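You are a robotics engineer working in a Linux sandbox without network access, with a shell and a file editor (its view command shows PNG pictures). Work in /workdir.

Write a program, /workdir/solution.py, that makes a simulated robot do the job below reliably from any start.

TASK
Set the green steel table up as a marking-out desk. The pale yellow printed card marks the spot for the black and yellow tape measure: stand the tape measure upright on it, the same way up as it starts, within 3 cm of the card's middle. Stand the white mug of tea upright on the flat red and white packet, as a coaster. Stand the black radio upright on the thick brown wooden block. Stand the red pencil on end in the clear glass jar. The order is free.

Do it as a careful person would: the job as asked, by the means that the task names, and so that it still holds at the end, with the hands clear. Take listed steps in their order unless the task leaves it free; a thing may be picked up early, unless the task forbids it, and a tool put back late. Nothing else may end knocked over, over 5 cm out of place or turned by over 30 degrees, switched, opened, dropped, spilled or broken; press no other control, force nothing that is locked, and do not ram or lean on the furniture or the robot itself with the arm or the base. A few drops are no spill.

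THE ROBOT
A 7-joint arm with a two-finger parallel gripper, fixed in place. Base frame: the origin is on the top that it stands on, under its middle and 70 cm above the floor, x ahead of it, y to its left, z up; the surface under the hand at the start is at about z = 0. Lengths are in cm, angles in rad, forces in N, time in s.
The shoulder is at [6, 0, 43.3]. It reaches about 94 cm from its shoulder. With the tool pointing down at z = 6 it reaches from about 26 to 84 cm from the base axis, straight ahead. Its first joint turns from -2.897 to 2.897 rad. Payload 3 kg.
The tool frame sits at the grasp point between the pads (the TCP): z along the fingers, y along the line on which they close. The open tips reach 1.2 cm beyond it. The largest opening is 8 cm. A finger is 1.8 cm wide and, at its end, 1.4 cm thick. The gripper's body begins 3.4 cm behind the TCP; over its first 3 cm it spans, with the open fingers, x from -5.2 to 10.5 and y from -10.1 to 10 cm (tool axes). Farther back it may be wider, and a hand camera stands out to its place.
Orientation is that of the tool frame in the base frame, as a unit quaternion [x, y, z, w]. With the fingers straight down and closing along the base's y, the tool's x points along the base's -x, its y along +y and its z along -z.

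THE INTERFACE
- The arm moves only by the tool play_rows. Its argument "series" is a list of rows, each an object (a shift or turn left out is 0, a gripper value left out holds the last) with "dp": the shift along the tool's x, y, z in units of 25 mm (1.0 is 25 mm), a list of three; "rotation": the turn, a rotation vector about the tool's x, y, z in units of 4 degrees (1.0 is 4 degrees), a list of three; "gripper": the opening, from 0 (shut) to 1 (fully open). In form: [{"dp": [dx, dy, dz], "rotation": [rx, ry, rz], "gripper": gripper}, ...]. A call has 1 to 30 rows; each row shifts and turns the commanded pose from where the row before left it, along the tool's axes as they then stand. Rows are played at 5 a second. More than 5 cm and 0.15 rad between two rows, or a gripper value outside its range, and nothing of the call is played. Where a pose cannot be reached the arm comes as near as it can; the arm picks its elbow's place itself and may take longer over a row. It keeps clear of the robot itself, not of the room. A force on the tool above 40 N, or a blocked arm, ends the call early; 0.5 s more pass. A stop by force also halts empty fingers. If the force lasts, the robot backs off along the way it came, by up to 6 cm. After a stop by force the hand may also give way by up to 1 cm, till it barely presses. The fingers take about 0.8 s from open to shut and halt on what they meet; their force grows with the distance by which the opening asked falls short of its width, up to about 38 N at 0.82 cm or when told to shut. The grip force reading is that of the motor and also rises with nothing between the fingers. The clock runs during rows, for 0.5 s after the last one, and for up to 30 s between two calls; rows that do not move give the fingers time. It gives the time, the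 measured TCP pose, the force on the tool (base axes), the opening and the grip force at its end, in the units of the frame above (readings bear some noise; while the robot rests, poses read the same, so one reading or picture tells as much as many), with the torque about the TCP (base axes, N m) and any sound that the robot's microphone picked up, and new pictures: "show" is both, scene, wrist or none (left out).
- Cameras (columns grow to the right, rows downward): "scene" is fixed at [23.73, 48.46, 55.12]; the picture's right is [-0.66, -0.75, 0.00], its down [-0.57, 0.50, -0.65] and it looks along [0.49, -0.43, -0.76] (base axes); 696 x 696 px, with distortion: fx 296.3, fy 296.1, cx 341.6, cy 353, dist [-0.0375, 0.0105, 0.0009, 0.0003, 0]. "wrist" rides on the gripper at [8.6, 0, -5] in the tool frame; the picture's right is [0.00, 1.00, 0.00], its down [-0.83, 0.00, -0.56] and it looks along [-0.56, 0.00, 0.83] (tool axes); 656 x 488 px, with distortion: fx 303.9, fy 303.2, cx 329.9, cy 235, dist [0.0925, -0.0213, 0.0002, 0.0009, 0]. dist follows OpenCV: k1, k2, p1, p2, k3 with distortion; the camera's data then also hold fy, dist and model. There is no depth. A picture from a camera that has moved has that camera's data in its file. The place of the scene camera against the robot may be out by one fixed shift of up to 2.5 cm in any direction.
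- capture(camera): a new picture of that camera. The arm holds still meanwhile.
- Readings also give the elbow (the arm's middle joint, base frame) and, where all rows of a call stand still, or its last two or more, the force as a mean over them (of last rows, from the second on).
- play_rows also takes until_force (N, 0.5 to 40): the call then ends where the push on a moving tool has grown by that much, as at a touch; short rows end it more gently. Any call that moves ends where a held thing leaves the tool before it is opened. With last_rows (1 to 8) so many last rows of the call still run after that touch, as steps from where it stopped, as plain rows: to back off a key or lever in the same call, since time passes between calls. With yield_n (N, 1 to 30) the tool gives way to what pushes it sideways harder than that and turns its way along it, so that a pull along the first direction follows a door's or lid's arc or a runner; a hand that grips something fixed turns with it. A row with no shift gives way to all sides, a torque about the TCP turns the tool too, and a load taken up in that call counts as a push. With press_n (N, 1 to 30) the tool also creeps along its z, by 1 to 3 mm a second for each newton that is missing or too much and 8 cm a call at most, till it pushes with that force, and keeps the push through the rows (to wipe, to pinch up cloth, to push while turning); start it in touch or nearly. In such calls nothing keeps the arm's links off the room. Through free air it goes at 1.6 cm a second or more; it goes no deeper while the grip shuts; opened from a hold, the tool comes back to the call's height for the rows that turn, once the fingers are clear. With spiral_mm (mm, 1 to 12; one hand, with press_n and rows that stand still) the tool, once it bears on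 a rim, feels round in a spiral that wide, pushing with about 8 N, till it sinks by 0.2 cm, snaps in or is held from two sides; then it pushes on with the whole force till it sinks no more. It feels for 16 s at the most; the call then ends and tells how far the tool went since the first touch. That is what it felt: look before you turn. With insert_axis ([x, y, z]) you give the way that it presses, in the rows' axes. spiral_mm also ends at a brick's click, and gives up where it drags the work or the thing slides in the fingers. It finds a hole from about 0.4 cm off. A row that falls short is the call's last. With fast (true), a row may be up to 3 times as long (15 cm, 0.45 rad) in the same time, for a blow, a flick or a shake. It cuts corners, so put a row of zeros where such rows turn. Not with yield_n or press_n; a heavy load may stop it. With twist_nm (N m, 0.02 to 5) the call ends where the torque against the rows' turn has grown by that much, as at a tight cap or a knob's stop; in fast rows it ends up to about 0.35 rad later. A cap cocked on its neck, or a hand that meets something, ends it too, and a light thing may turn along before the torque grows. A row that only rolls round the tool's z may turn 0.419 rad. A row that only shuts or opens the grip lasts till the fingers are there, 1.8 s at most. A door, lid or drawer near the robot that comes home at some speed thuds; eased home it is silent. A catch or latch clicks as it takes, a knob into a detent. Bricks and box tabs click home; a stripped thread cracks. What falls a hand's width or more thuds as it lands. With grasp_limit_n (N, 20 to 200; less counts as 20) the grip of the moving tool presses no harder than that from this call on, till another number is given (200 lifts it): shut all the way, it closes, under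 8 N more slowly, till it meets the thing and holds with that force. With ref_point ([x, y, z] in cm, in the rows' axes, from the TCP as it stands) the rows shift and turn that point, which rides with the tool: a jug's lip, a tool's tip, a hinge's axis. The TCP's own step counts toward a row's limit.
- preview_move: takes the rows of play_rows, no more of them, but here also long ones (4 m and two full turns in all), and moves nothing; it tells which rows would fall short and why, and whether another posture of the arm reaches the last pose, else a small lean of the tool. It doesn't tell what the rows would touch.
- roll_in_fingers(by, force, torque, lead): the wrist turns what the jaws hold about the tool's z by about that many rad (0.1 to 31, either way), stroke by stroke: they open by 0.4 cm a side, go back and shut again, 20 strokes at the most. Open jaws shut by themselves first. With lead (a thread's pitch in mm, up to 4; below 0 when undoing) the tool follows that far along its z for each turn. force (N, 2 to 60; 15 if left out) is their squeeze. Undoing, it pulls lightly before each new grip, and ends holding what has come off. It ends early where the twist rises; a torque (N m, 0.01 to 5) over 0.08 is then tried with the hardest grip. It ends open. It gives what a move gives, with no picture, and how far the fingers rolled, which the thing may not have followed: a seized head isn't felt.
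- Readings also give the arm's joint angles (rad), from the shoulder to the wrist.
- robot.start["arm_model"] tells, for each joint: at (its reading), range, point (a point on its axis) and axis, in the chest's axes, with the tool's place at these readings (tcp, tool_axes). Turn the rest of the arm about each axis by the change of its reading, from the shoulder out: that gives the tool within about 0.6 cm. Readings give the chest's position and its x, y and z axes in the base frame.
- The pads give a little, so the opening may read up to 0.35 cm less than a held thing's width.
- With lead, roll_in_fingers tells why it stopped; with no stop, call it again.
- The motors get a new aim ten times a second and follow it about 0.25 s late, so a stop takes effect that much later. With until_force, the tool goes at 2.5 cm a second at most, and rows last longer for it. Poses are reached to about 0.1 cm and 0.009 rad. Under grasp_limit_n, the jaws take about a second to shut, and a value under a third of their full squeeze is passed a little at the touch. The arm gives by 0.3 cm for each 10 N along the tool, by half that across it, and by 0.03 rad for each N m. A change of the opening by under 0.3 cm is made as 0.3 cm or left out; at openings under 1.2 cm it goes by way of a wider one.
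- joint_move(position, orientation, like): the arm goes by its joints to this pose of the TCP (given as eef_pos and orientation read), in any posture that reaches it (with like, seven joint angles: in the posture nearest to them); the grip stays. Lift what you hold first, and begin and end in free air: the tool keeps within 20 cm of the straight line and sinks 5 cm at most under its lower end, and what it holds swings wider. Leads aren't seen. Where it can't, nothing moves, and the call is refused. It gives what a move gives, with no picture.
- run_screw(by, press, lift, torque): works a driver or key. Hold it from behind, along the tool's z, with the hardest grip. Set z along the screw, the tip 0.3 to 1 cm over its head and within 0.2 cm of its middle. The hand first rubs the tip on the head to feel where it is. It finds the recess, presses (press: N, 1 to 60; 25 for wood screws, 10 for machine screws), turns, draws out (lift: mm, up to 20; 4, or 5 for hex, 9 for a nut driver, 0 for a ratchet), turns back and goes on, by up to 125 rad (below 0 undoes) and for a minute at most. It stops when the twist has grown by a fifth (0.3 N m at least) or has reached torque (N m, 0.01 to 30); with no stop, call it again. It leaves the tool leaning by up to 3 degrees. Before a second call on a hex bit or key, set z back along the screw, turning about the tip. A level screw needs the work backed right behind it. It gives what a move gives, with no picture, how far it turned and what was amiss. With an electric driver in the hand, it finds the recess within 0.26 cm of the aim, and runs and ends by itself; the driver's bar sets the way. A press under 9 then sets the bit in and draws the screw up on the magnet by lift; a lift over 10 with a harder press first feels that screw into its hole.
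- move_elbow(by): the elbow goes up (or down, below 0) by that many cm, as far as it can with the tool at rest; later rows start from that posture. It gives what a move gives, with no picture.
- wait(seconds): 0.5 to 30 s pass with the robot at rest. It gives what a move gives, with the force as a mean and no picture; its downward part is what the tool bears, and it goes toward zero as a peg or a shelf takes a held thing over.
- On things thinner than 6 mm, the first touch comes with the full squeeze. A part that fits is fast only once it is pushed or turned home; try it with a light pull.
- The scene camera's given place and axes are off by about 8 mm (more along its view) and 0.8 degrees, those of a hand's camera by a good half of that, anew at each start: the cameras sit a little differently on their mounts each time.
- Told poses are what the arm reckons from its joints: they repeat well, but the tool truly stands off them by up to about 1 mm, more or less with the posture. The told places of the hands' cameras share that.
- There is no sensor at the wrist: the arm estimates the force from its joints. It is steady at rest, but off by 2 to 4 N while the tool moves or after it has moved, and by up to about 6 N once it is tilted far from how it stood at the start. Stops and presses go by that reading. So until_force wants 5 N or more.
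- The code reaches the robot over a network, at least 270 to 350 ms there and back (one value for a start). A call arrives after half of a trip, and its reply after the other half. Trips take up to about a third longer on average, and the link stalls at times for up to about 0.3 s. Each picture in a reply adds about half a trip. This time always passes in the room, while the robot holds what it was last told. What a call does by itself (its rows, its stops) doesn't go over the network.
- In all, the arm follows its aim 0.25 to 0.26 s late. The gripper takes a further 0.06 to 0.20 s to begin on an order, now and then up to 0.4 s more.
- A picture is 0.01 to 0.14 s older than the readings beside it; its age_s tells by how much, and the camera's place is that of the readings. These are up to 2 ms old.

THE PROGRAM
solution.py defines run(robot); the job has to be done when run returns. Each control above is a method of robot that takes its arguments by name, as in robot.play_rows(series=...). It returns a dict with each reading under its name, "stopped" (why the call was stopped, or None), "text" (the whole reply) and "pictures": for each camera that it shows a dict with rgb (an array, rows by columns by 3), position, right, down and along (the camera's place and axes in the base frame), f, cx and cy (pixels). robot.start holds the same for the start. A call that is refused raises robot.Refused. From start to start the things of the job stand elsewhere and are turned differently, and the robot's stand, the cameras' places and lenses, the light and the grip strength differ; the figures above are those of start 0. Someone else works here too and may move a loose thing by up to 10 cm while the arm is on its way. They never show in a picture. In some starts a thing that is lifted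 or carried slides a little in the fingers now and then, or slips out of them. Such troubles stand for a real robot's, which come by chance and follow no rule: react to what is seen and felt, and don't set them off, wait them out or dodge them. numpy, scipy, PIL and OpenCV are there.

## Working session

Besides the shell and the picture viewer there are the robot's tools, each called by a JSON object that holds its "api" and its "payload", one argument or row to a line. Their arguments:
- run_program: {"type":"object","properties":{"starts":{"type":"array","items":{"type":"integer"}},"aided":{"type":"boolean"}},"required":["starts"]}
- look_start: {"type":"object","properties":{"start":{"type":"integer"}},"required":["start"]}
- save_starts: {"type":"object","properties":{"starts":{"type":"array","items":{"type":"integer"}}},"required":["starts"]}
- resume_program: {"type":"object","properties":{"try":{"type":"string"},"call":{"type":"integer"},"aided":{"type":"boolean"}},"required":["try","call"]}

Start 0 reads:
t: 0.0
eef_pos: [50.63, 8.77, 30.75]
orientation: [0.0, 1.0, 0.0, 0.0]
contact_force: [0.0, 0.0, 0.0]
torque: [0.0, 0.0, 0.0]
finger_gap: 7.99
grip_force: 0.0
joint angles: [0.164, -0.084, 0.03, 2.524, 0.003, 0.702, 0.192]
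elbow: [11.5, 1.17, 75.49]
chest position: [-0.0, -0.0, 43.29]
chest axes: [[1.0, 0.0, 0.0], [0.0, 1.0, 0.0], [0.0, 0.0, 1.0]]
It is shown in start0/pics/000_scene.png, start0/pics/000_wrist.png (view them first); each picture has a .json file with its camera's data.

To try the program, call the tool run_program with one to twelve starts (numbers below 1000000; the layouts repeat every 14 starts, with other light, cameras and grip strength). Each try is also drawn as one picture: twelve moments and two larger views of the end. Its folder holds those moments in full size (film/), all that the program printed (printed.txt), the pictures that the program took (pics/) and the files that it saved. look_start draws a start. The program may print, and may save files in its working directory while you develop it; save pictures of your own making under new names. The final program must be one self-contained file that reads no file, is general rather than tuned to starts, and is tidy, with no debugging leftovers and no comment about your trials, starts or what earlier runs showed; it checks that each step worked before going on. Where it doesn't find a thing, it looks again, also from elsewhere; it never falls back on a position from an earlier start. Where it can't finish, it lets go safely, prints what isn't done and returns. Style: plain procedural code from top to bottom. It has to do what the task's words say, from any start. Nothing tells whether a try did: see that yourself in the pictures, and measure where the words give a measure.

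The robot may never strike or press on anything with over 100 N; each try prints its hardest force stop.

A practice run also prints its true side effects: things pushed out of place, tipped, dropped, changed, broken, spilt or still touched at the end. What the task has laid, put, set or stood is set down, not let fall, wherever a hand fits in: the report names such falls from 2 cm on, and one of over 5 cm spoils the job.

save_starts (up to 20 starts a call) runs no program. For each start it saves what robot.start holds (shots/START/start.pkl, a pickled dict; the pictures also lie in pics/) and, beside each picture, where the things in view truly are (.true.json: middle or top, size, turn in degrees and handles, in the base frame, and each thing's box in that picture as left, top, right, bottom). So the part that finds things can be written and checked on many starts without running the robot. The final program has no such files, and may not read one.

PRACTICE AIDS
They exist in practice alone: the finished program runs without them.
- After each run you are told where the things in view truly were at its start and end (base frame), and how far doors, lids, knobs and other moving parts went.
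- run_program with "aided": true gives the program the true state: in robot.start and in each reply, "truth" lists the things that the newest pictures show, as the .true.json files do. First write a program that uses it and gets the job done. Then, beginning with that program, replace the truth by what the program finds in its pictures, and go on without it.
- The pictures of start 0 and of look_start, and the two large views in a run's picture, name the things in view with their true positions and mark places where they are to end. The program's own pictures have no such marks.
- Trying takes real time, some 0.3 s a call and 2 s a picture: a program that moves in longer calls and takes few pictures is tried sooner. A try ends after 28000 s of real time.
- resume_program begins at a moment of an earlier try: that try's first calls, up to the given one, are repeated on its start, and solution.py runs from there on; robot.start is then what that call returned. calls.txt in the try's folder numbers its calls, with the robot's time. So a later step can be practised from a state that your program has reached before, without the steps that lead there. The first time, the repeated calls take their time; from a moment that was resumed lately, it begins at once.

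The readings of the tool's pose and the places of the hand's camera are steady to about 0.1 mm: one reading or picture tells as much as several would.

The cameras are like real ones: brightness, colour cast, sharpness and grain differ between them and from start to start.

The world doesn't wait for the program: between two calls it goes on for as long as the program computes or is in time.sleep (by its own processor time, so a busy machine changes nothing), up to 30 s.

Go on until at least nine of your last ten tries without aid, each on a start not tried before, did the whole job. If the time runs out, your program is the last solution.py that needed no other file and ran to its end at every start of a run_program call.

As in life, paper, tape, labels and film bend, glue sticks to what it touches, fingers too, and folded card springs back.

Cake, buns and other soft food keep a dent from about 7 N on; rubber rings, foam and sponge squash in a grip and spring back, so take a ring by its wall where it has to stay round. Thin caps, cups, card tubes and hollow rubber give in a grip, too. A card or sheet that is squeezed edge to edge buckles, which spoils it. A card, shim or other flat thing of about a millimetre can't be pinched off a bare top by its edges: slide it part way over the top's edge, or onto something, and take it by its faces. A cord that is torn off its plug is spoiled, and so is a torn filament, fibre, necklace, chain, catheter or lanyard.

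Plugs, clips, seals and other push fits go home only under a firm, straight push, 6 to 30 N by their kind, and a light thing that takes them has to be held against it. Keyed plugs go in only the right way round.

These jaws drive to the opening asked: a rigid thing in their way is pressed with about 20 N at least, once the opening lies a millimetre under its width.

```bash
cd /workdir; ls -laR . | head -50; cat start0/pics/*.json; nproc; free -g; python3 -c "import numpy, scipy, cv2, PIL; print(numpy.__version__, scipy.__version__, cv2.__version__, PIL.__version__)"; python3 --version; pip list 2>/dev/null
```

```text
.:
total 16
drwxr-xr-x  4 agent agent 4096 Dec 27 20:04 .
drwxr-xr-x 22 root  root  4096 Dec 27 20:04 ..
drwxr-xr-x  2 agent agent 4096 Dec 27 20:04 pics
drwxr-xr-x  3 agent agent 4096 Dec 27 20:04 start0

./pics:
total 8
drwxr-xr-x 2 agent agent 4096 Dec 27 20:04 .
drwxr-xr-x 4 agent agent 4096 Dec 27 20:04 ..

./start0:
total 12
drwxr-xr-x 3 agent agent 4096 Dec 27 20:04 .
drwxr-xr-x 4 agent agent 4096 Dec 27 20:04 ..
drwxr-xr-x 2 agent agent 4096 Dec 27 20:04 pics

./start0/pics:
total 1184
drwxr-xr-x 2 agent agent   4096 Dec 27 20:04 .
drwxr-xr-x 3 agent agent   4096 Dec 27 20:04 ..
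-rw-r--r-- 1 agent agent    273 Jan  1  1970 000_scene.json
-rw-r--r-- 1 agent agent 695485 Jan  1  1970 000_scene.png
-rw-r--r-- 1 agent agent    269 Jan  1  1970 000_wrist.json
-rw-r--r-- 1 agent agent 498947 Jan  1  1970 000_wrist.png
{"position": [23.73, 48.46, 55.12], "right": [-0.6632, -0.7485, 0.0], "down": [-0.5666, 0.5021, -0.6533], "along": [0.489, -0.4333, -0.7571], "f": 296.3, "cx": 341.6, "cy": 353.0, "fy": 296.1, "dist": [-0.0375, 0.0105, 0.0009, 0.0003, 0], "model": "radial", "age_s": 0.036}{"position": [42.01, 8.77, 35.87], "right": [0.0007, 1.0, 0.0008], "down": [0.8262, -0.0011, 0.5634], "along": [0.5634, 0.0002, -0.8262], "f": 303.9, "cx": 329.9, "cy": 235.0, "fy": 303.2, "dist": [0.0925, -0.0213, 0.0002, 0.0009, 0], "model": "radial", "age_s": 0.032}2
               total        used        free      shared  buff/cache   available
Mem:               3           0           3           0           0           3
Swap:              0           0           0
2.3.5 1.16.1 4.12.0 12.3.0
Python 3.13.15
```

View /workdir/start0/pics/000_scene.png

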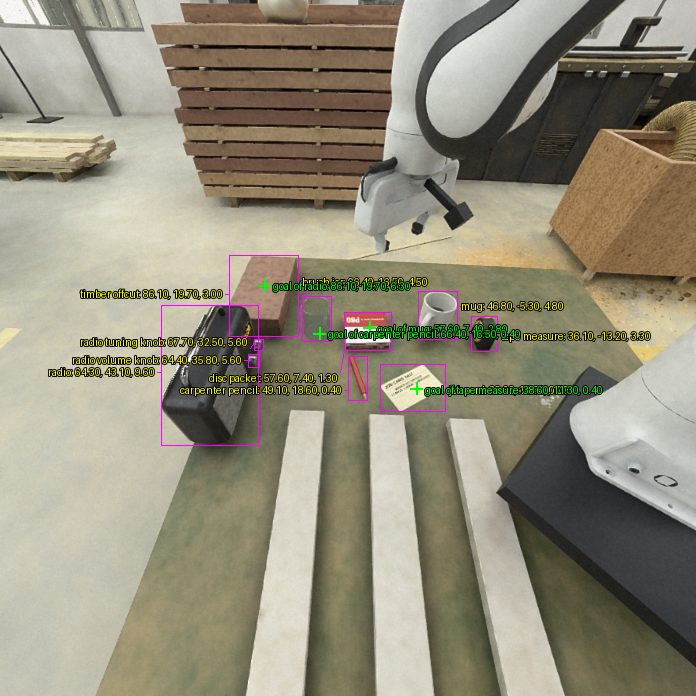

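View /workdir/start0/pics/000_wrist.png

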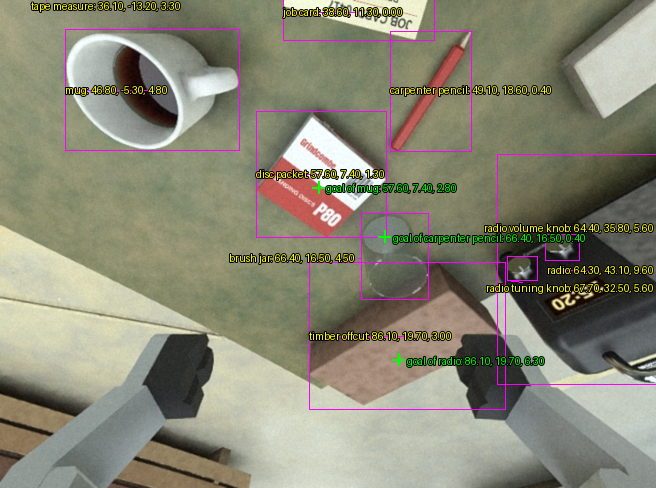

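{"api": "save_starts", "payload": {
  "starts": [0,1,2,3,4,5,6,7,8,9,10,11,12,13,14,15,16,17,18,19]
}}

```text
shots/0: start.pkl, pics/000_scene.true.json, pics/000_wrist.true.json
shots/1: start.pkl, pics/000_scene.true.json, pics/000_wrist.true.json
shots/2: start.pkl, pics/000_scene.true.json, pics/000_wrist.true.json
shots/3: start.pkl, pics/000_scene.true.json, pics/000_wrist.true.json
shots/4: start.pkl, pics/000_scene.true.json, pics/000_wrist.true.json
shots/5: start.pkl, pics/000_scene.true.json, pics/000_wrist.true.json
shots/6: start.pkl, pics/000_scene.true.json, pics/000_wrist.true.json
shots/7: start.pkl, pics/000_scene.true.json, pics/000_wrist.true.json
shots/8: start.pkl, pics/000_scene.true.json, pics/000_wrist.true.json
shots/9: start.pkl, pics/000_scene.true.json, pics/000_wrist.true.json
shots/10: start.pkl, pics/000_scene.true.json, pics/000_wrist.true.json
shots/11: start.pkl, pics/000_scene.true.json, pics/000_wrist.true.json
shots/12: start.pkl, pics/000_scene.true.json, pics/000_wrist.true.json
shots/13: start.pkl, pics/000_scene.true.json, pics/000_wrist.true.json
shots/14: start.pkl, pics/000_scene.true.json, pics/000_wrist.true.json
shots/15: start.pkl, pics/000_scene.true.json, pics/000_wrist.true.json
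shots/16: start.pkl, pics/000_scene.true.json, pics/000_wrist.true.json
shots/17: start.pkl, pics/000_scene.true.json, pics/000_wrist.true.json
shots/18: start.pkl, pics/000_scene.true.json, pics/000_wrist.true.json
shots/19: start.pkl, pics/000_scene.true.json, pics/000_wrist.true.json
```

```bash
cd /workdir; ls -la shots/0 shots/0/pics; cat shots/0/pics/000_scene.true.json; echo; cat shots/0/pics/000_wrist.true.json; python3 -c "
import pickle,numpy as np
s=pickle.load(open('shots/0/start.pkl','rb'))
def show(d,ind=0):
    for k,v in d.items():
        if isinstance(v,dict): print(' '*ind,k); show(v,ind+2)
        elif isinstance(v,np.ndarray) and v.size>20: print(' '*ind,k,v.shape,v.dtype)
        else: print(' '*ind,k,repr(v))
show(s)
"
```

```text
shots/0:
total 2372
drwxr-xr-x  3 agent agent    4096 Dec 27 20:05 .
drwxr-xr-x 22 agent agent    4096 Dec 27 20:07 ..
drwxr-xr-x  2 agent agent    4096 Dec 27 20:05 pics
-rw-r--r--  1 agent agent 2416531 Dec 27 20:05 start.pkl

shots/0/pics:
total 1224
drwxr-xr-x 2 agent agent   4096 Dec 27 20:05 .
drwxr-xr-x 3 agent agent   4096 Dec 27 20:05 ..
-rw-r--r-- 1 agent agent    273 Jan  1  1970 000_scene.json
-rw-r--r-- 1 agent agent 713729 Jan  1  1970 000_scene.png
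-rw-r--r-- 1 agent agent   1906 Jan  1  1970 000_scene.true.json
-rw-r--r-- 1 agent agent    269 Jan  1  1970 000_wrist.json
-rw-r--r-- 1 agent agent 511131 Jan  1  1970 000_wrist.png
-rw-r--r-- 1 agent agent   1900 Jan  1  1970 000_wrist.true.json
{"time_s": 0.0, "things": [{"name": "tape measure", "centre": [36.1, -13.2, 3.3], "size": [7.2, 3.2, 6.7], "yaw": -45.0, "tilt": 1, "foot_top_z": [0.0, 6.7], "box": [471, 316, 497, 351]}, {"name": "job card", "centre": [38.6, 11.3, 0.0], "size": [12.7, 7.6, 0.1], "yaw": -102.0, "tilt": 0, "foot_top_z": [0.0, 0.1], "box": [380, 364, 445, 411]}, {"name": "mug", "centre": [46.8, -5.3, 4.8], "size": [11.6, 7.8, 9.5], "yaw": 98.0, "tilt": 0, "foot_top_z": [0.0, 9.5], "handles": [[46.1, 0.0, 5.6]], "box": [418, 291, 457, 339]}, {"name": "disc packet", "centre": [57.6, 7.4, 1.3], "size": [11.0, 11.0, 2.5], "yaw": 50.0, "tilt": 0, "foot_top_z": [0.0, 2.5], "box": [344, 312, 391, 350]}, {"name": "radio", "centre": [64.3, 43.1, 9.6], "size": [26.0, 8.6, 19.2], "yaw": -45.0, "tilt": 0, "foot_top_z": [0.0, 19.2], "handles": [[64.3, 43.1, 18.4]], "box": [161, 305, 258, 445]}, {"name": "timber offcut", "centre": [86.1, 19.7, 3.0], "size": [28.0, 14.0, 6.0], "yaw": -45.0, "tilt": 0, "foot_top_z": [0.0, 6.0], "box": [229, 255, 298, 336]}, {"name": "carpenter pencil", "centre": [49.1, 18.6, 0.4], "size": [11.0, 1.3, 0.8], "yaw": 153.0, "tilt": 0, "foot_top_z": [0.0, 0.8], "box": [348, 356, 367, 400]}, {"name": "brush jar", "top": [66.4, 16.5, 0.4], "size": [4.8, 4.8], "yaw": 6.0}, {"name": "brush jar", "centre": [66.4, 16.5, 4.5], "size": [7.0, 7.0, 9.0], "yaw": 6.0, "tilt": 0, "foot_top_z": [0.0, 9.0], "box": [302, 296, 331, 341]}, {"name": "radio tuning knob", "centre": [67.7, 32.5, 5.6], "handles": [[67.6, 32.4, 5.6]], "moves": "turns", "axis":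 [0.71, 0.71, 0.0], "pivot": [68.3, 33.1, 5.6], "now": 0.0, "shut_open": [0.0, 270.0], "box": [254, 339, 263, 350]}, {"name": "radio volume knob", "centre": [64.4, 35.8, 5.6], "handles": [[64.3, 35.7, 5.6]], "moves": "turns", "axis": [0.71, 0.71, 0.0], "pivot": [65.0, 36.4, 5.6], "now": 0.0, "shut_open": [0.0, 270.0], "box": [248, 354, 259, 367]}]}
{"time_s": 0.0, "things": [{"name": "tape measure", "centre": [36.1, -13.2, 3.3], "size": [7.2, 3.2, 6.7], "yaw": -45.0, "tilt": 1, "foot_top_z": [0.0, 6.7], "box": [31, -28, 61, -22]}, {"name": "job card", "centre": [38.6, 11.3, 0.0], "size": [12.7, 7.6, 0.1], "yaw": -102.0, "tilt": 0, "foot_top_z": [0.0, 0.1], "box": [283, -21, 434, 40]}, {"name": "mug", "centre": [46.8, -5.3, 4.8], "size": [11.6, 7.8, 9.5], "yaw": 98.0, "tilt": 0, "foot_top_z": [0.0, 9.5], "handles": [[46.1, 0.0, 5.6]], "box": [65, 29, 239, 150]}, {"name": "disc packet", "centre": [57.6, 7.4, 1.3], "size": [11.0, 11.0, 2.5], "yaw": 50.0, "tilt": 0, "foot_top_z": [0.0, 2.5], "box": [256, 111, 386, 237]}, {"name": "radio", "centre": [64.3, 43.1, 9.6], "size": [26.0, 8.6, 19.2], "yaw": -45.0, "tilt": 0, "foot_top_z": [0.0, 19.2], "handles": [[64.3, 43.1, 18.4]], "box": [497, 154, 684, 384]}, {"name": "timber offcut", "centre": [86.1, 19.7, 3.0], "size": [28.0, 14.0, 6.0], "yaw": -45.0, "tilt": 0, "foot_top_z": [0.0, 6.0], "box": [309, 262, 505, 409]}, {"name": "carpenter pencil", "centre": [49.1, 18.6, 0.4], "size": [11.0, 1.3, 0.8], "yaw": 153.0, "tilt": 0, "foot_top_z": [0.0, 0.8], "box": [390, 31, 471, 151]}, {"name": "brush jar", "top": [66.4, 16.5, 0.4], "size": [4.8, 4.8], "yaw": 6.0}, {"name": "brush jar", "centre": [66.4, 16.5, 4.5], "size": [7.0, 7.0, 9.0], "yaw": 6.0, "tilt": 0, "foot_top_z": [0.0, 9.0], "box": [361, 213, 428, 299]}, {"name": "radio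 tuning knob", "centre": [67.7, 32.5, 5.6], "handles": [[67.6, 32.4, 5.6]], "moves": "turns", "axis": [0.71, 0.71, 0.0], "pivot": [68.3, 33.1, 5.6], "now": 0.0, "shut_open": [0.0, 270.0], "box": [507, 256, 537, 280]}, {"name": "radio volume knob", "centre": [64.4, 35.8, 5.6], "handles": [[64.3, 35.7, 5.6]], "moves": "turns", "axis": [0.71, 0.71, 0.0], "pivot": [65.0, 36.4, 5.6], "now": 0.0, "shut_open": [0.0, 270.0], "box": [545, 234, 579, 260]}]} stopped None
 text 't: 0.0\neef_pos: [50.63, 8.77, 30.75]\norientation: [0.0, 1.0, 0.0, 0.0]\ncontact_force: [0.0, 0.0, 0.0]\ntorque: [0.0, 0.0, 0.0]\nfinger_gap: 7.99\ngrip_force: 0.0\njoint angles: [0.164, -0.084, 0.03, 2.524, 0.003, 0.702, 0.192]\nelbow: [11.5, 1.17, 75.49]\nchest position: [-0.0, -0.0, 43.29]\nchest axes: [[1.0, 0.0, 0.0], [0.0, 1.0, 0.0], [0.0, 0.0, 1.0]]'
 t 0.0
 eef_pos [50.63, 8.77, 30.75]
 orientation [0.0, 1.0, 0.0, 0.0]
 contact_force [0.0, 0.0, 0.0]
 torque [0.0, 0.0, 0.0]
 finger_gap 7.99
 grip_force 0.0
 joint angles [0.164, -0.084, 0.03, 2.524, 0.003, 0.702, 0.192]
 elbow [11.5, 1.17, 75.49]
 chest position [-0.0, -0.0, 43.29]
 chest axes [[1.0, 0.0, 0.0], [0.0, 1.0, 0.0], [0.0, 0.0, 1.0]]
 pictures
   scene
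     position array([23.73, 48.46, 55.12])
     right array([-0.6632, -0.7485,  0.    ])
     down array([-0.5666,  0.5021, -0.6533])
     along array([ 0.489 , -0.4333, -0.7571])
     f 296.3
     cx 341.6
     cy 353.0
     fy 296.1
     dist array([-0.0375,  0.0105,  0.0009,  0.0003,  0.    ])
     model 'radial'
     age_s 0.036
     rgb (696, 696, 3) uint8
   wrist
     position array([42.01,  8.77, 35.87])
     right array([7.e-04, 1.e+00, 8.e-04])
     down array([ 0.8262, -0.0011,  0.5634])
     along array([ 5.634e-01,  2.000e-04, -8.262e-01])
     f 303.9
     cx 329.9
     cy 235.0
     fy 303.2
     dist array([ 0.0925, -0.0213,  0.0002,  0.0009,  0.    ])
     model 'radial'
     age_s 0.032
     rgb (488, 656, 3) uint8
 arm_model
   at [0.16441, -0.08308, 0.0295, 2.52322, 0.00367, 0.70127, 0.19129]
   range [[-2.86234, 2.86234], [-1.72788, 1.72788], [-2.86234, 2.86234], [0.10472, 3.03687], [-2.86234, 2.86234], [-0.57596, 3.12414], [-3.64774, 2.07694]]
   point [[6.0, 0.0, 0.0], [6.0, 0.0, 0.0], [3.41, -0.43, 31.49], [11.48, 1.16, 32.18], [41.99, 7.09, 8.17], [41.99, 7.09, 8.17], [50.63, 8.76, -2.53]]
   axis [[0.0, 0.0, 1.0], [-0.1637, 0.9865, 0.0], [-0.0819, -0.0136, 0.9966], [-0.1927, 0.9813, -0.0025], [0.6335, 0.1225, -0.764], [-0.1899, 0.9818, -0.0001], [0.0002, 0.0, -1.0]]
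   slides [False, False, False, False, False, False, False]
   tcp [50.63, 8.76, -12.53]
   tool_axes [[-1.0, 0.0001, -0.0002], [0.0001, 1.0, 0.0], [0.0002, 0.0, -1.0]]
```

```bash
cd /workdir; cat > tab.py <<'E'
import json,pickle,sys,numpy as np
for s in map(int,sys.argv[1:]):
    d=pickle.load(open(f'shots/{s}/start.pkl','rb'))
    print('---',s,d['eef_pos'],d['orientation'],d['joint angles'],'scene',d['pictures']['scene']['position'],d['pictures']['scene']['along'],d['pictures']['scene']['f'],d['pictures']['scene']['rgb'].shape,'wrist',d['pictures']['wrist']['f'],d['pictures']['wrist']['rgb'].shape, d['pictures']['wrist']['position']-d['eef_pos'],d['pictures']['wrist']['along'])
    seen=set()
    for c in('scene','wrist'):
      for t in json.load(open(f'shots/{s}/pics/000_{c}.true.json'))['things']:
        if 'knob' in t['name'] or 'centre' not in t or t['name'] in seen: continue
        seen.add(t['name'])
        print('   %-18s'%t['name'],t['centre'],t['size'],t['yaw'],t.get('tilt'),t.get('handles',''),'r=%.1f'%np.hypot(*t['centre'][:2]), c)
E
python3 tab.py $(seq 0 19)
```

```text
--- 0 [50.63, 8.77, 30.75] [0.0, 1.0, 0.0, 0.0] [0.164, -0.084, 0.03, 2.524, 0.003, 0.702, 0.192] scene [23.73 48.46 55.12] [ 0.489  -0.4333 -0.7571] 296.3 (696, 696, 3) wrist 303.9 (488, 656, 3) [-8.62  0.    5.12] [ 5.634e-01  2.000e-04 -8.262e-01]
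   tape measure       [36.1, -13.2, 3.3] [7.2, 3.2, 6.7] -45.0 1  r=38.4 scene
   job card           [38.6, 11.3, 0.0] [12.7, 7.6, 0.1] -102.0 0  r=40.2 scene
   mug                [46.8, -5.3, 4.8] [11.6, 7.8, 9.5] 98.0 0 [[46.1, 0.0, 5.6]] r=47.1 scene
   disc packet        [57.6, 7.4, 1.3] [11.0, 11.0, 2.5] 50.0 0  r=58.1 scene
   radio              [64.3, 43.1, 9.6] [26.0, 8.6, 19.2] -45.0 0 [[64.3, 43.1, 18.4]] r=77.4 scene
   timber offcut      [86.1, 19.7, 3.0] [28.0, 14.0, 6.0] -45.0 0  r=88.3 scene
   carpenter pencil   [49.1, 18.6, 0.4] [11.0, 1.3, 0.8] 153.0 0  r=52.5 scene
   brush jar          [66.4, 16.5, 4.5] [7.0, 7.0, 9.0] 6.0 0  r=68.4 scene
--- 1 [9.66, -40.19, 38.08] [-0.001, 1.0, 0.0, 0.0] [-1.48, -0.375, 0.0, 2.602, 0.0, 0.913, -1.48] scene [ 22.26 -48.68  70.52] [ 0.0738  0.3726 -0.9251] 312.6 (696, 696, 3) wrist 303.9 (488, 656, 3) [-8.62 -0.01  5.1 ] [ 0.5616  0.0013 -0.8275]
   tape measure       [32.1, -64.9, 3.3] [7.2, 3.2, 6.7] 0.0 1  r=72.4 scene
   job card           [51.3, -39.7, 0.0] [12.7, 7.6, 0.1] 2.0 0  r=64.9 scene
   mug                [62.7, -58.4, 4.8] [11.6, 7.8, 9.5] 34.0 0 [[67.1, -55.4, 5.6]] r=85.7 scene
   disc packet        [44.7, -27.4, 1.3] [11.0, 11.0, 2.5] 177.0 0  r=52.4 scene
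   radio              [36.6, 10.7, 9.6] [26.0, 8.6, 19.2] -65.0 0 [[36.6, 10.7, 18.4]] r=38.1 scene
   timber offcut      [62.8, -3.1, 3.0] [28.0, 14.0, 6.0] 81.0 0  r=62.9 scene
   carpenter pencil   [25.8, -28.3, 0.4] [11.0, 1.3, 0.8] -14.0 0  r=38.3 scene
--- 2 [38.51, 15.26, 36.9] [0.0, 1.0, 0.0, 0.0] [0.408, -0.508, 0.031, 2.747, 0.019, 0.902, 0.424] scene [23.34 63.46 70.9 ] [ 0.3797 -0.4331 -0.8175] 329.9 (696, 696, 3) wrist 303.9 (488, 656, 3) [-8.61  0.01  5.07] [ 5.634e-01  5.000e-04 -8.262e-01]
   tape measure       [90.4, -3.7, 3.3] [7.2, 3.2, 6.7] 45.0 1  r=90.5 scene
   job card           [74.0, 11.5, 0.0] [12.7, 7.6, 0.1] -9.0 0  r=74.9 scene
   mug                [86.6, 2.8, 4.8] [11.6, 7.8, 9.5] -139.0 0 [[82.6, -0.8, 5.6]] r=86.6 scene
   disc packet        [79.8, 30.5, 1.3] [11.0, 11.0, 2.5] 150.0 0  r=85.4 scene
   radio              [25.2, 28.0, 9.6] [26.0, 8.6, 19.2] 123.0 0 [[25.2, 28.0, 18.4]] r=37.7 scene
   timber offcut      [48.1, 60.2, 3.0] [28.0, 14.0, 6.0] 96.0 0  r=77.1 scene
   carpenter pencil   [62.7, 34.3, 0.4] [11.0, 1.3, 0.8] 88.0 0  r=71.5 scene
--- 3 [22.45, 37.3, 35.09] [-0.001, 1.0, -0.001, 0.0] [1.133, -0.309, 0.024, 2.628, 0.009, 0.824, 1.147] scene [39.77 48.75 70.49] [-0.0638 -0.3529 -0.9335] 304.7 (696, 696, 3) wrist 303.9 (488, 656, 3) [-8.61 -0.01  5.07] [ 5.619e-01 -6.000e-04 -8.272e-01]
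   tape measure       [84.1, -10.9, 3.3] [7.2, 3.2, 6.7] 45.0 1  r=84.8 scene
   job card           [67.3, 8.3, 0.0] [12.7, 7.6, 0.1] 53.0 0  r=67.8 scene
   mug                [86.2, 9.4, 4.8] [11.6, 7.8, 9.5] -49.0 0 [[89.7, 5.4, 5.6]] r=86.7 scene
   disc packet        [72.3, 30.9, 1.3] [11.0, 11.0, 2.5] -155.0 0  r=78.6 scene
   radio              [22.7, 23.7, 9.6] [26.0, 8.6, 19.2] -98.0 0 [[22.7, 23.7, 18.4]] r=32.8 scene
   timber offcut      [39.5, 57.8, 3.0] [28.0, 14.0, 6.0] -14.0 0  r=70.0 scene
   carpenter pencil   [55.2, 17.5, 0.4] [11.0, 1.3, 0.8] 92.0 0  r=57.9 scene
--- 4 [45.46, -14.65, 34.03] [0.001, 1.0, 0.0, -0.001] [0.12, -0.278, -0.483, 2.597, -0.18, 0.801, -0.22] scene [ 23.36 -62.69  56.18] [ 0.385   0.6515 -0.6537] 310.2 (696, 696, 3) wrist 303.9 (488, 656, 3) [-8.61 -0.01  5.1 ] [ 0.5605 -0.0026 -0.8281]
   tape measure       [54.4, -58.4, 3.3] [7.2, 3.2, 6.7] 0.0 1  r=79.8 scene
   job card           [47.7, -41.0, 0.0] [12.7, 7.6, 0.1] -91.0 0  r=62.9 scene
   mug                [75.3, -59.6, 4.8] [11.6, 7.8, 9.5] 124.0 0 [[72.3, -55.2, 5.6]] r=96.0 scene
   disc packet        [62.5, -38.2, 1.3] [11.0, 11.0, 2.5] -86.0 0  r=73.2 scene
   radio              [41.9, 12.1, 9.6] [26.0, 8.6, 19.2] -174.0 0 [[41.9, 12.1, 18.4]] r=43.6 scene
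   timber offcut      [74.1, -5.2, 3.0] [28.0, 14.0, 6.0] 105.0 0  r=74.3 scene
   carpenter pencil   [39.2, -19.7, 0.4] [11.0, 1.3, 0.8] 80.0 0  r=43.9 scene
   brush jar          [57.6, -15.2, 4.5] [7.0, 7.0, 9.0] 83.0 0  r=59.6 scene
--- 5 [45.07, 17.9, 30.94] [0.0, 1.0, 0.0, 0.0] [0.389, -0.157, 0.04, 2.602, 0.01, 0.696, 0.422] scene [ 22.95 -47.23  71.8 ] [ 0.2673  0.7792 -0.5669] 380.7 (696, 696, 3) wrist 303.9 (488, 656, 3) [-8.6   0.    5.12] [ 0.5627  0.0011 -0.8267]
   tape measure       [47.2, 16.6, 3.3] [7.2, 3.2, 6.7] 0.0 1  r=50.0 scene
   job card           [27.0, 30.7, 0.0] [12.7, 7.6, 0.1] 92.0 0  r=40.9 scene
   mug                [31.8, 10.3, 4.8] [11.6, 7.8, 9.5] 14.0 0 [[37.0, 11.6, 5.6]] r=33.4 scene
   disc packet        [43.8, 37.6, 1.3] [11.0, 11.0, 2.5] -118.0 0  r=57.7 scene
   radio              [15.0, 75.9, 9.6] [26.0, 8.6, 19.2] 0.0 0 [[15.0, 75.9, 18.4]] r=77.4 scene
   timber offcut      [47.0, 74.7, 3.0] [28.0, 14.0, 6.0] 0.0 0  r=88.3 scene
   carpenter pencil   [25.6, 43.9, 0.4] [11.0, 1.3, 0.8] 165.0 0  r=50.8 scene
--- 6 [30.73, 37.52, 37.42] [0.0, 1.0, 0.0, 0.0] [0.967, -0.22, 0.021, 2.473, 0.007, 0.888, 0.984] scene [22.48 63.06 70.87] [ 0.1349 -0.5484 -0.8253] 309.5 (696, 696, 3) wrist 303.9 (488, 656, 3) [-8.61 -0.02  5.12] [ 5.616e-01  4.000e-04 -8.274e-01]
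   tape measure       [76.3, -8.0, 3.3] [7.2, 3.2, 6.7] 45.0 1  r=76.7 scene
   job card           [72.9, 15.9, 0.0] [12.7, 7.6, 0.1] 43.0 0  r=74.6 scene
   mug                [90.6, 11.7, 4.8] [11.6, 7.8, 9.5] 172.0 0 [[85.3, 12.5, 5.6]] r=91.4 scene
   disc packet        [81.4, 31.9, 1.3] [11.0, 11.0, 2.5] 45.0 0  r=87.4 scene
   radio              [30.1, 32.9, 9.6] [26.0, 8.6, 19.2] -41.0 0 [[30.1, 32.9, 18.4]] r=44.6 scene
   timber offcut      [42.7, 55.9, 3.0] [28.0, 14.0, 6.0] -19.0 0  r=70.3 scene
   carpenter pencil   [63.1, 25.7, 0.4] [11.0, 1.3, 0.8] 168.0 0  r=68.1 scene
--- 7 [54.43, 3.29, 31.3] [0.0, 1.0, 0.0, 0.0] [0.061, -0.01, 0.007, 2.419, 0.0, 0.735, 0.066] scene [  6.86 -47.87  55.66] [ 0.5252  0.6004 -0.6031] 293.0 (696, 696, 3) wrist 303.9 (488, 656, 3) [-8.64 -0.04  5.08] [ 5.616e-01  1.000e-04 -8.274e-01]
   tape measure       [15.0, -26.5, 3.3] [7.2, 3.2, 6.7] -45.0 1  r=30.5 scene
   job card           [61.1, -15.1, 0.0] [12.7, 7.6, 0.1] 168.0 0  r=62.9 scene
   mug                [33.6, -37.9, 4.8] [11.6, 7.8, 9.5] 117.0 0 [[31.1, -33.1, 5.6]] r=50.6 scene
   disc packet        [45.0, -24.3, 1.3] [11.0, 11.0, 2.5] 77.0 0  r=51.1 scene
   radio              [60.0, 32.3, 9.6] [26.0, 8.6, 19.2] 128.0 0 [[60.0, 32.3, 18.4]] r=68.1 scene
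   timber offcut      [88.2, 7.6, 3.0] [28.0, 14.0, 6.0] -45.0 0  r=88.5 scene
   carpenter pencil   [53.6, 15.7, 0.4] [11.0, 1.3, 0.8] -101.0 0  r=55.9 scene
   brush jar          [62.6, 9.3, 4.5] [7.0, 7.0, 9.0] -108.0 0  r=63.3 scene
--- 8 [43.71, 9.77, 36.49] [-0.001, 1.0, 0.0, 0.0] [0.23, -0.394, 0.024, 2.667, 0.012, 0.869, 0.243] scene [ 40.91 -48.56  70.69] [ 0.2562  0.4073 -0.8766] 277.8 (696, 696, 3) wrist 303.9 (488, 656, 3) [-8.67  0.    5.09] [ 5.633e-01  4.000e-04 -8.263e-01]
   tape measure       [43.5, -46.8, 3.3] [7.2, 3.2, 6.7] 0.0 1  r=63.9 scene
   job card           [46.4, -33.1, 0.0] [12.7, 7.6, 0.1] 154.0 0  r=57.0 scene
   mug                [44.4, -57.1, 4.8] [11.6, 7.8, 9.5] -3.0 0 [[49.7, -57.3, 5.6]] r=72.3 scene
   disc packet        [66.6, -54.9, 1.3] [11.0, 11.0, 2.5] -130.0 0  r=86.3 scene
   radio              [40.0, 7.6, 9.6] [26.0, 8.6, 19.2] -41.0 0 [[40.0, 7.6, 18.4]] r=40.7 scene
   timber offcut      [69.6, 7.0, 3.0] [28.0, 14.0, 6.0] 112.0 0  r=70.0 scene
   carpenter pencil   [62.3, -35.7, 0.4] [11.0, 1.3, 0.8] 45.0 0  r=71.8 scene
   brush jar          [56.2, -18.1, 4.5] [7.0, 7.0, 9.0] -65.0 0  r=59.0 scene
--- 9 [28.23, -45.91, 35.16] [-0.001, 1.0, 0.001, 0.0] [-1.1, -0.01, -0.021, 2.3, 0.0, 0.852, -1.122] scene [ 40.55 -48.5   71.33] [ 0.1533  0.4214 -0.8938] 288.2 (696, 696, 3) wrist 303.9 (488, 656, 3) [-8.61 -0.03  5.11] [ 0.5607  0.0019 -0.828 ]
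   tape measure       [47.5, -58.7, 3.3] [7.2, 3.2, 6.7] 0.0 1  r=75.5 scene
   job card           [48.0, -51.8, 0.0] [12.7, 7.6, 0.1] 0.0 0  r=70.6 scene
   mug                [62.2, -63.9, 4.8] [11.6, 7.8, 9.5] -144.0 0 [[57.9, -67.1, 5.6]] r=89.2 scene
   disc packet        [73.2, -48.3, 1.3] [11.0, 11.0, 2.5] -47.0 0  r=87.7 scene
   radio              [40.6, 1.4, 9.6] [26.0, 8.6, 19.2] -79.0 0 [[40.6, 1.4, 18.4]] r=40.6 scene
   timber offcut      [69.5, -15.7, 3.0] [28.0, 14.0, 6.0] -74.0 0  r=71.3 scene
   carpenter pencil   [46.5, -42.2, 0.4] [11.0, 1.3, 0.8] 173.0 0  r=62.8 scene
   brush jar          [51.6, -25.2, 4.5] [7.0, 7.0, 9.0] 55.0 0  r=57.4 scene
--- 10 [48.52, -1.2, 28.78] [-0.001, 1.0, 0.0, 0.0] [0.133, -0.12, -0.164, 2.63, -0.033, 0.63, -0.005] scene [ 22.92 -48.61  70.67] [ 0.2607  0.3914 -0.8825] 350.0 (696, 696, 3) wrist 303.9 (488, 656, 3) [-8.63 -0.02  5.07] [ 5.630e-01  7.000e-04 -8.265e-01]
   tape measure       [48.1, -31.5, 3.3] [7.2, 3.2, 6.7] 0.0 1  r=57.5 scene
   job card           [52.7, -60.4, 0.0] [12.7, 7.6, 0.1] -66.0 0  r=80.2 scene
   mug                [70.7, -49.1, 4.8] [11.6, 7.8, 9.5] -144.0 0 [[66.3, -52.2, 5.6]] r=86.1 scene
   disc packet        [70.4, -31.1, 1.3] [11.0, 11.0, 2.5] -129.0 0  r=77.0 scene
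   radio              [43.5, 0.2, 9.6] [26.0, 8.6, 19.2] -15.0 0 [[43.5, 0.2, 18.4]] r=43.5 scene
   timber offcut      [77.5, 0.0, 3.0] [28.0, 14.0, 6.0] 0.0 0  r=77.5 scene
   carpenter pencil   [51.7, -21.5, 0.4] [11.0, 1.3, 0.8] 73.0 0  r=56.0 scene
   brush jar          [66.7, -14.3, 4.5] [7.0, 7.0, 9.0] -28.0 0  r=68.2 scene
--- 11 [46.46, 14.0, 38.68] [0.0, 1.0, 0.0, 0.0] [0.3, -0.305, 0.031, 2.522, 0.012, 0.925, 0.325] scene [  7.08 -48.15  72.3 ] [ 0.5853  0.523  -0.6196] 334.8 (696, 696, 3) wrist 303.9 (488, 656, 3) [-8.61 -0.01  5.09] [ 0.5608 -0.0011 -0.828 ]
   tape measure       [42.3, -42.5, 3.3] [7.2, 3.2, 6.7] 0.0 1  r=60.0 scene
   job card           [45.0, -37.0, 0.0] [12.7, 7.6, 0.1] 0.0 0  r=58.3 scene
   mug                [65.7, -54.1, 4.8] [11.6, 7.8, 9.5] 86.0 0 [[66.0, -48.8, 5.6]] r=85.1 scene
   disc packet        [62.6, -26.3, 1.3] [11.0, 11.0, 2.5] 117.0 0  r=67.9 scene
   radio              [35.4, 4.0, 9.6] [26.0, 8.6, 19.2] 157.0 0 [[35.4, 4.0, 18.4]] r=35.6 scene
   timber offcut      [63.7, 12.7, 3.0] [28.0, 14.0, 6.0] 81.0 0  r=65.0 scene
   carpenter pencil   [50.6, -19.0, 0.4] [11.0, 1.3, 0.8] -59.0 0  r=54.0 scene
--- 12 [37.65, -32.02, 30.38] [0.0, 1.0, 0.0, 0.0] [-0.785, -0.087, -0.005, 2.541, -0.002, 0.688, -0.791] scene [  6.53 -48.9   54.8 ] [ 0.4327  0.3092 -0.8469] 294.2 (696, 696, 3) wrist 303.9 (488, 656, 3) [-8.59 -0.01  5.1 ] [ 5.613e-01 -2.000e-04 -8.276e-01]
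   tape measure       [21.9, -62.7, 3.3] [7.2, 3.2, 6.7] 0.0 1  r=66.4 scene
   job card           [25.3, -38.1, 0.0] [12.7, 7.6, 0.1] 64.0 0  r=45.7 scene
   mug                [44.3, -63.2, 4.8] [11.6, 7.8, 9.5] -38.0 0 [[48.6, -66.5, 5.6]] r=77.2 scene
   disc packet        [44.6, -45.4, 1.3] [11.0, 11.0, 2.5] 41.0 0  r=63.6 scene
   radio              [29.0, 9.3, 9.6] [26.0, 8.6, 19.2] -178.0 0 [[29.0, 9.3, 18.4]] r=30.5 scene
   timber offcut      [67.0, 12.7, 3.0] [28.0, 14.0, 6.0] -38.0 0  r=68.2 scene
   carpenter pencil   [46.2, -15.7, 0.4] [11.0, 1.3, 0.8] 177.0 0  r=48.8 scene
   brush jar          [67.1, -27.8, 4.5] [7.0, 7.0, 9.0] 115.0 0  r=72.6 scene
--- 13 [48.38, -3.83, 32.3] [0.001, 1.0, 0.0, 0.001] [0.021, -0.201, -0.113, 2.604, -0.033, 0.735, -0.065] scene [ 23.27 -48.77  70.72] [ 0.3575  0.3452 -0.8678] 345.5 (696, 696, 3) wrist 303.9 (488, 656, 3) [-8.64  0.    5.09] [ 0.5624 -0.0011 -0.8268]
   tape measure       [41.8, -64.8, 3.3] [7.2, 3.2, 6.7] 0.0 1  r=77.1 scene
   job card           [43.3, -54.8, 0.0] [12.7, 7.6, 0.1] -62.0 0  r=69.8 scene
   mug                [62.9, -62.5, 4.8] [11.6, 7.8, 9.5] 155.0 0 [[58.0, -60.3, 5.6]] r=88.7 scene
   disc packet        [64.0, -43.1, 1.3] [11.0, 11.0, 2.5] 23.0 0  r=77.2 scene
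   radio              [35.3, -6.3, 9.6] [26.0, 8.6, 19.2] -4.0 0 [[35.3, -6.3, 18.4]] r=35.9 scene
   timber offcut      [71.7, 4.8, 3.0] [28.0, 14.0, 6.0] 170.0 0  r=71.9 scene
   carpenter pencil   [69.4, -29.8, 0.4] [11.0, 1.3, 0.8] 34.0 0  r=75.5 scene
   brush jar          [47.4, -20.6, 4.5] [7.0, 7.0, 9.0] 114.0 0  r=51.7 scene
--- 14 [49.58, 5.85, 39.16] [0.001, 1.0, 0.002, -0.001] [0.096, -0.274, 0.035, 2.478, 0.016, 0.939, 0.122] scene [ 7.68 48.45 56.07] [ 0.7567 -0.4358 -0.4873] 377.2 (696, 696, 3) wrist 303.9 (488, 656, 3) [-8.6  -0.02  5.11] [ 0.5609  0.0009 -0.8279]
   tape measure       [36.1, -13.2, 3.3] [7.2, 3.2, 6.7] -45.0 1  r=38.4 scene
   job card           [38.6, 11.3, 0.0] [12.7, 7.6, 0.1] -102.0 0  r=40.2 scene
   mug                [46.8, -5.3, 4.8] [11.6, 7.8, 9.5] 98.0 0 [[46.1, 0.0, 5.6]] r=47.1 scene
   disc packet        [57.6, 7.4, 1.3] [11.0, 11.0, 2.5] 50.0 0  r=58.1 scene
   radio              [64.3, 43.2, 9.6] [26.0, 8.6, 19.2] -45.0 0 [[64.3, 43.2, 18.4]] r=77.5 scene
   timber offcut      [86.1, 19.7, 3.0] [28.0, 14.0, 6.0] -45.0 0  r=88.3 scene
   carpenter pencil   [49.1, 18.6, 0.4] [11.0, 1.3, 0.8] 153.0 0  r=52.5 scene
   brush jar          [66.4, 16.5, 4.5] [7.0, 7.0, 9.0] 6.0 0  r=68.4 scene
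--- 15 [24.29, -50.24, 36.31] [0.0, 1.0, 0.0, 0.0] [-1.201, 0.04, -0.021, 2.204, 0.002, 0.897, -1.222] scene [23.32 47.37 55.82] [ 0.3718 -0.7404 -0.56  ] 345.1 (696, 696, 3) wrist 303.9 (488, 656, 3) [-8.66 -0.02  5.11] [ 5.622e-01 -7.000e-04 -8.270e-01]
   tape measure       [32.1, -64.9, 3.3] [7.2, 3.2, 6.7] 0.0 1  r=72.4 scene
   job card           [51.3, -39.7, 0.0] [12.7, 7.6, 0.1] 2.0 0  r=64.9 scene
   mug                [62.7, -58.4, 4.8] [11.6, 7.8, 9.5] 34.0 0 [[67.1, -55.4, 5.6]] r=85.7 scene
   disc packet        [44.7, -27.4, 1.3] [11.0, 11.0, 2.5] 177.0 0  r=52.4 scene
   radio              [36.6, 10.7, 9.6] [26.0, 8.6, 19.2] -65.0 0 [[36.6, 10.7, 18.4]] r=38.1 scene
   timber offcut      [62.8, -3.1, 3.0] [28.0, 14.0, 6.0] 81.0 0  r=62.9 scene
   carpenter pencil   [25.8, -28.3, 0.4] [11.0, 1.3, 0.8] -14.0 0  r=38.3 scene
--- 16 [45.24, -15.64, 38.65] [0.0, 1.0, -0.001, -0.001] [-0.077, -0.337, -0.295, 2.538, -0.122, 0.932, -0.283] scene [23.11 63.11 71.01] [ 0.3115 -0.5319 -0.7874] 292.8 (696, 696, 3) wrist 303.9 (488, 656, 3) [-8.63  0.04  5.1 ] [ 0.5617 -0.0011 -0.8274]
   tape measure       [90.4, -3.7, 3.3] [7.2, 3.2, 6.7] 45.0 1  r=90.5 scene
   job card           [74.0, 11.5, 0.0] [12.7, 7.6, 0.1] -9.0 0  r=74.9 scene
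   mug                [86.6, 2.8, 4.8] [11.6, 7.8, 9.5] -139.0 0 [[82.6, -0.8, 5.6]] r=86.6 scene
   disc packet        [79.8, 30.5, 1.3] [11.0, 11.0, 2.5] 150.0 0  r=85.4 scene
   radio              [25.2, 28.0, 9.6] [26.0, 8.6, 19.2] 123.0 0 [[25.2, 28.0, 18.4]] r=37.7 scene
   timber offcut      [48.1, 60.2, 3.0] [28.0, 14.0, 6.0] 96.0 0  r=77.1 scene
   carpenter pencil   [62.7, 34.3, 0.4] [11.0, 1.3, 0.8] 88.0 0  r=71.5 scene
   long timber        [39.5, -31.2, 1.3] [90.0, 7.0, 2.5] 46.0 0  r=50.3 scene
--- 17 [48.37, -3.89, 30.12] [0.001, 1.0, 0.0, 0.0] [0.166, -0.155, -0.264, 2.621, -0.065, 0.672, -0.044] scene [39.86 63.04 70.85] [-0.0393 -0.5523 -0.8327] 313.0 (696, 696, 3) wrist 303.9 (488, 656, 3) [-8.63  0.02  5.09] [ 0.5625 -0.001  -0.8268]
   tape measure       [84.1, -10.9, 3.3] [7.2, 3.2, 6.7] 45.0 1  r=84.8 scene
   job card           [67.3, 8.3, 0.0] [12.7, 7.6, 0.1] 53.0 0  r=67.8 scene
   mug                [86.2, 9.4, 4.8] [11.6, 7.8, 9.5] -49.0 0 [[89.7, 5.4, 5.6]] r=86.7 scene
   disc packet        [72.3, 30.9, 1.3] [11.0, 11.0, 2.5] -155.0 0  r=78.6 scene
   radio              [22.7, 23.7, 9.6] [26.0, 8.6, 19.2] -98.0 0 [[22.7, 23.7, 18.4]] r=32.8 scene
   timber offcut      [39.5, 57.8, 3.0] [28.0, 14.0, 6.0] -14.0 0  r=70.0 scene
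   carpenter pencil   [55.2, 17.5, 0.4] [11.0, 1.3, 0.8] 92.0 0  r=57.9 scene
   long timber        [23.9, -24.2, 1.3] [90.0, 7.0, 2.5] 46.0 0  r=34.0 scene
--- 18 [32.57, -45.04, 34.78] [0.0, 1.0, -0.001, 0.0] [-1.031, 0.03, -0.007, 2.262, 0.0, 0.848, -1.038] scene [22.29 61.89 72.82] [ 0.0816 -0.8765 -0.4744] 301.8 (696, 696, 3) wrist 303.9 (488, 656, 3) [-8.63 -0.01  5.09] [ 5.627e-01 -4.000e-04 -8.267e-01]
   tape measure       [54.4, -58.4, 3.3] [7.2, 3.2, 6.7] 0.0 1  r=79.8 scene
   job card           [47.7, -41.0, 0.0] [12.7, 7.6, 0.1] -91.0 0  r=62.9 scene
   mug                [75.3, -59.6, 4.8] [11.6, 7.8, 9.5] 124.0 0 [[72.3, -55.2, 5.6]] r=96.0 scene
   disc packet        [62.5, -38.2, 1.3] [11.0, 11.0, 2.5] -86.0 0  r=73.2 scene
   radio              [41.9, 12.1, 9.6] [26.0, 8.6, 19.2] -174.0 0 [[41.9, 12.1, 18.4]] r=43.6 scene
   timber offcut      [74.1, -5.2, 3.0] [28.0, 14.0, 6.0] 105.0 0  r=74.3 scene
   carpenter pencil   [39.2, -19.7, 0.4] [11.0, 1.3, 0.8] 80.0 0  r=43.9 scene
--- 19 [25.76, 30.67, 36.9] [0.003, 1.0, 0.002, 0.0] [0.979, -0.487, 0.019, 2.731, 0.014, 0.895, 0.991] scene [ 39.42 -47.58  71.28] [-0.1633  0.6825 -0.7124] 346.0 (696, 696, 3) wrist 303.9 (488, 656, 3) [-8.61  0.04  5.09] [ 0.5621 -0.0011 -0.827 ]
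   tape measure       [47.2, 16.6, 3.3] [7.2, 3.2, 6.7] 0.0 1  r=50.0 scene
   job card           [27.0, 30.7, 0.0] [12.7, 7.6, 0.1] 92.0 0  r=40.9 scene
   mug                [31.8, 10.3, 4.8] [11.6, 7.8, 9.5] 14.0 0 [[37.0, 11.6, 5.6]] r=33.4 scene
   disc packet        [43.8, 37.6, 1.3] [11.0, 11.0, 2.5] -118.0 0  r=57.7 scene
   radio              [15.0, 75.9, 9.6] [26.0, 8.6, 19.2] 0.0 0 [[15.0, 75.9, 18.4]] r=77.4 scene
   timber offcut      [47.0, 74.7, 3.0] [28.0, 14.0, 6.0] 0.0 0  r=88.3 scene
   carpenter pencil   [25.6, 43.9, 0.4] [11.0, 1.3, 0.8] 165.0 0  r=50.8 scene
   brush jar          [38.5, 54.9, 4.5] [7.0, 7.0, 9.0] 178.0 0  r=67.1 scene
```

```bash
cd /workdir; mkdir -p v; cat > mont.py <<'E'
import sys,cv2,numpy as np
def mont(ims,cols,out,w=None):
    h=max(i.shape[0] for i in ims);ww=max(i.shape[1] for i in ims)
    rows=(len(ims)+cols-1)//cols
    M=np.zeros((rows*h,cols*ww,3),np.uint8)
    for k,i in enumerate(ims):
        M[k//cols*h:k//cols*h+i.shape[0],k%cols*ww:k%cols*ww+i.shape[1]]=i
    if w: M=cv2.resize(M,(w,int(M.shape[0]*w/M.shape[1])),interpolation=cv2.INTER_AREA)
    cv2.imwrite(out,M)
if __name__=='__main__':
    ims=[]
    for f in sys.argv[3:]:
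        i=cv2.imread(f); cv2.putText(i,f[-34:],(5,18),0,0.55,(255,0,255),2); ims.append(i)
    mont(ims,int(sys.argv[2]),sys.argv[1])
E
python3 mont.py v/a.png 3 shots/{0,1,2,3,4,5}/pics/000_scene.png; python3 mont.py v/b.png 3 shots/{6,7,8,9,10,11}/pics/000_scene.png;python3 mont.py v/c.png 3 shots/{0,1,2,3,4,5,6,7,8}/pics/000_wrist.png
```

```text
(no output)
```

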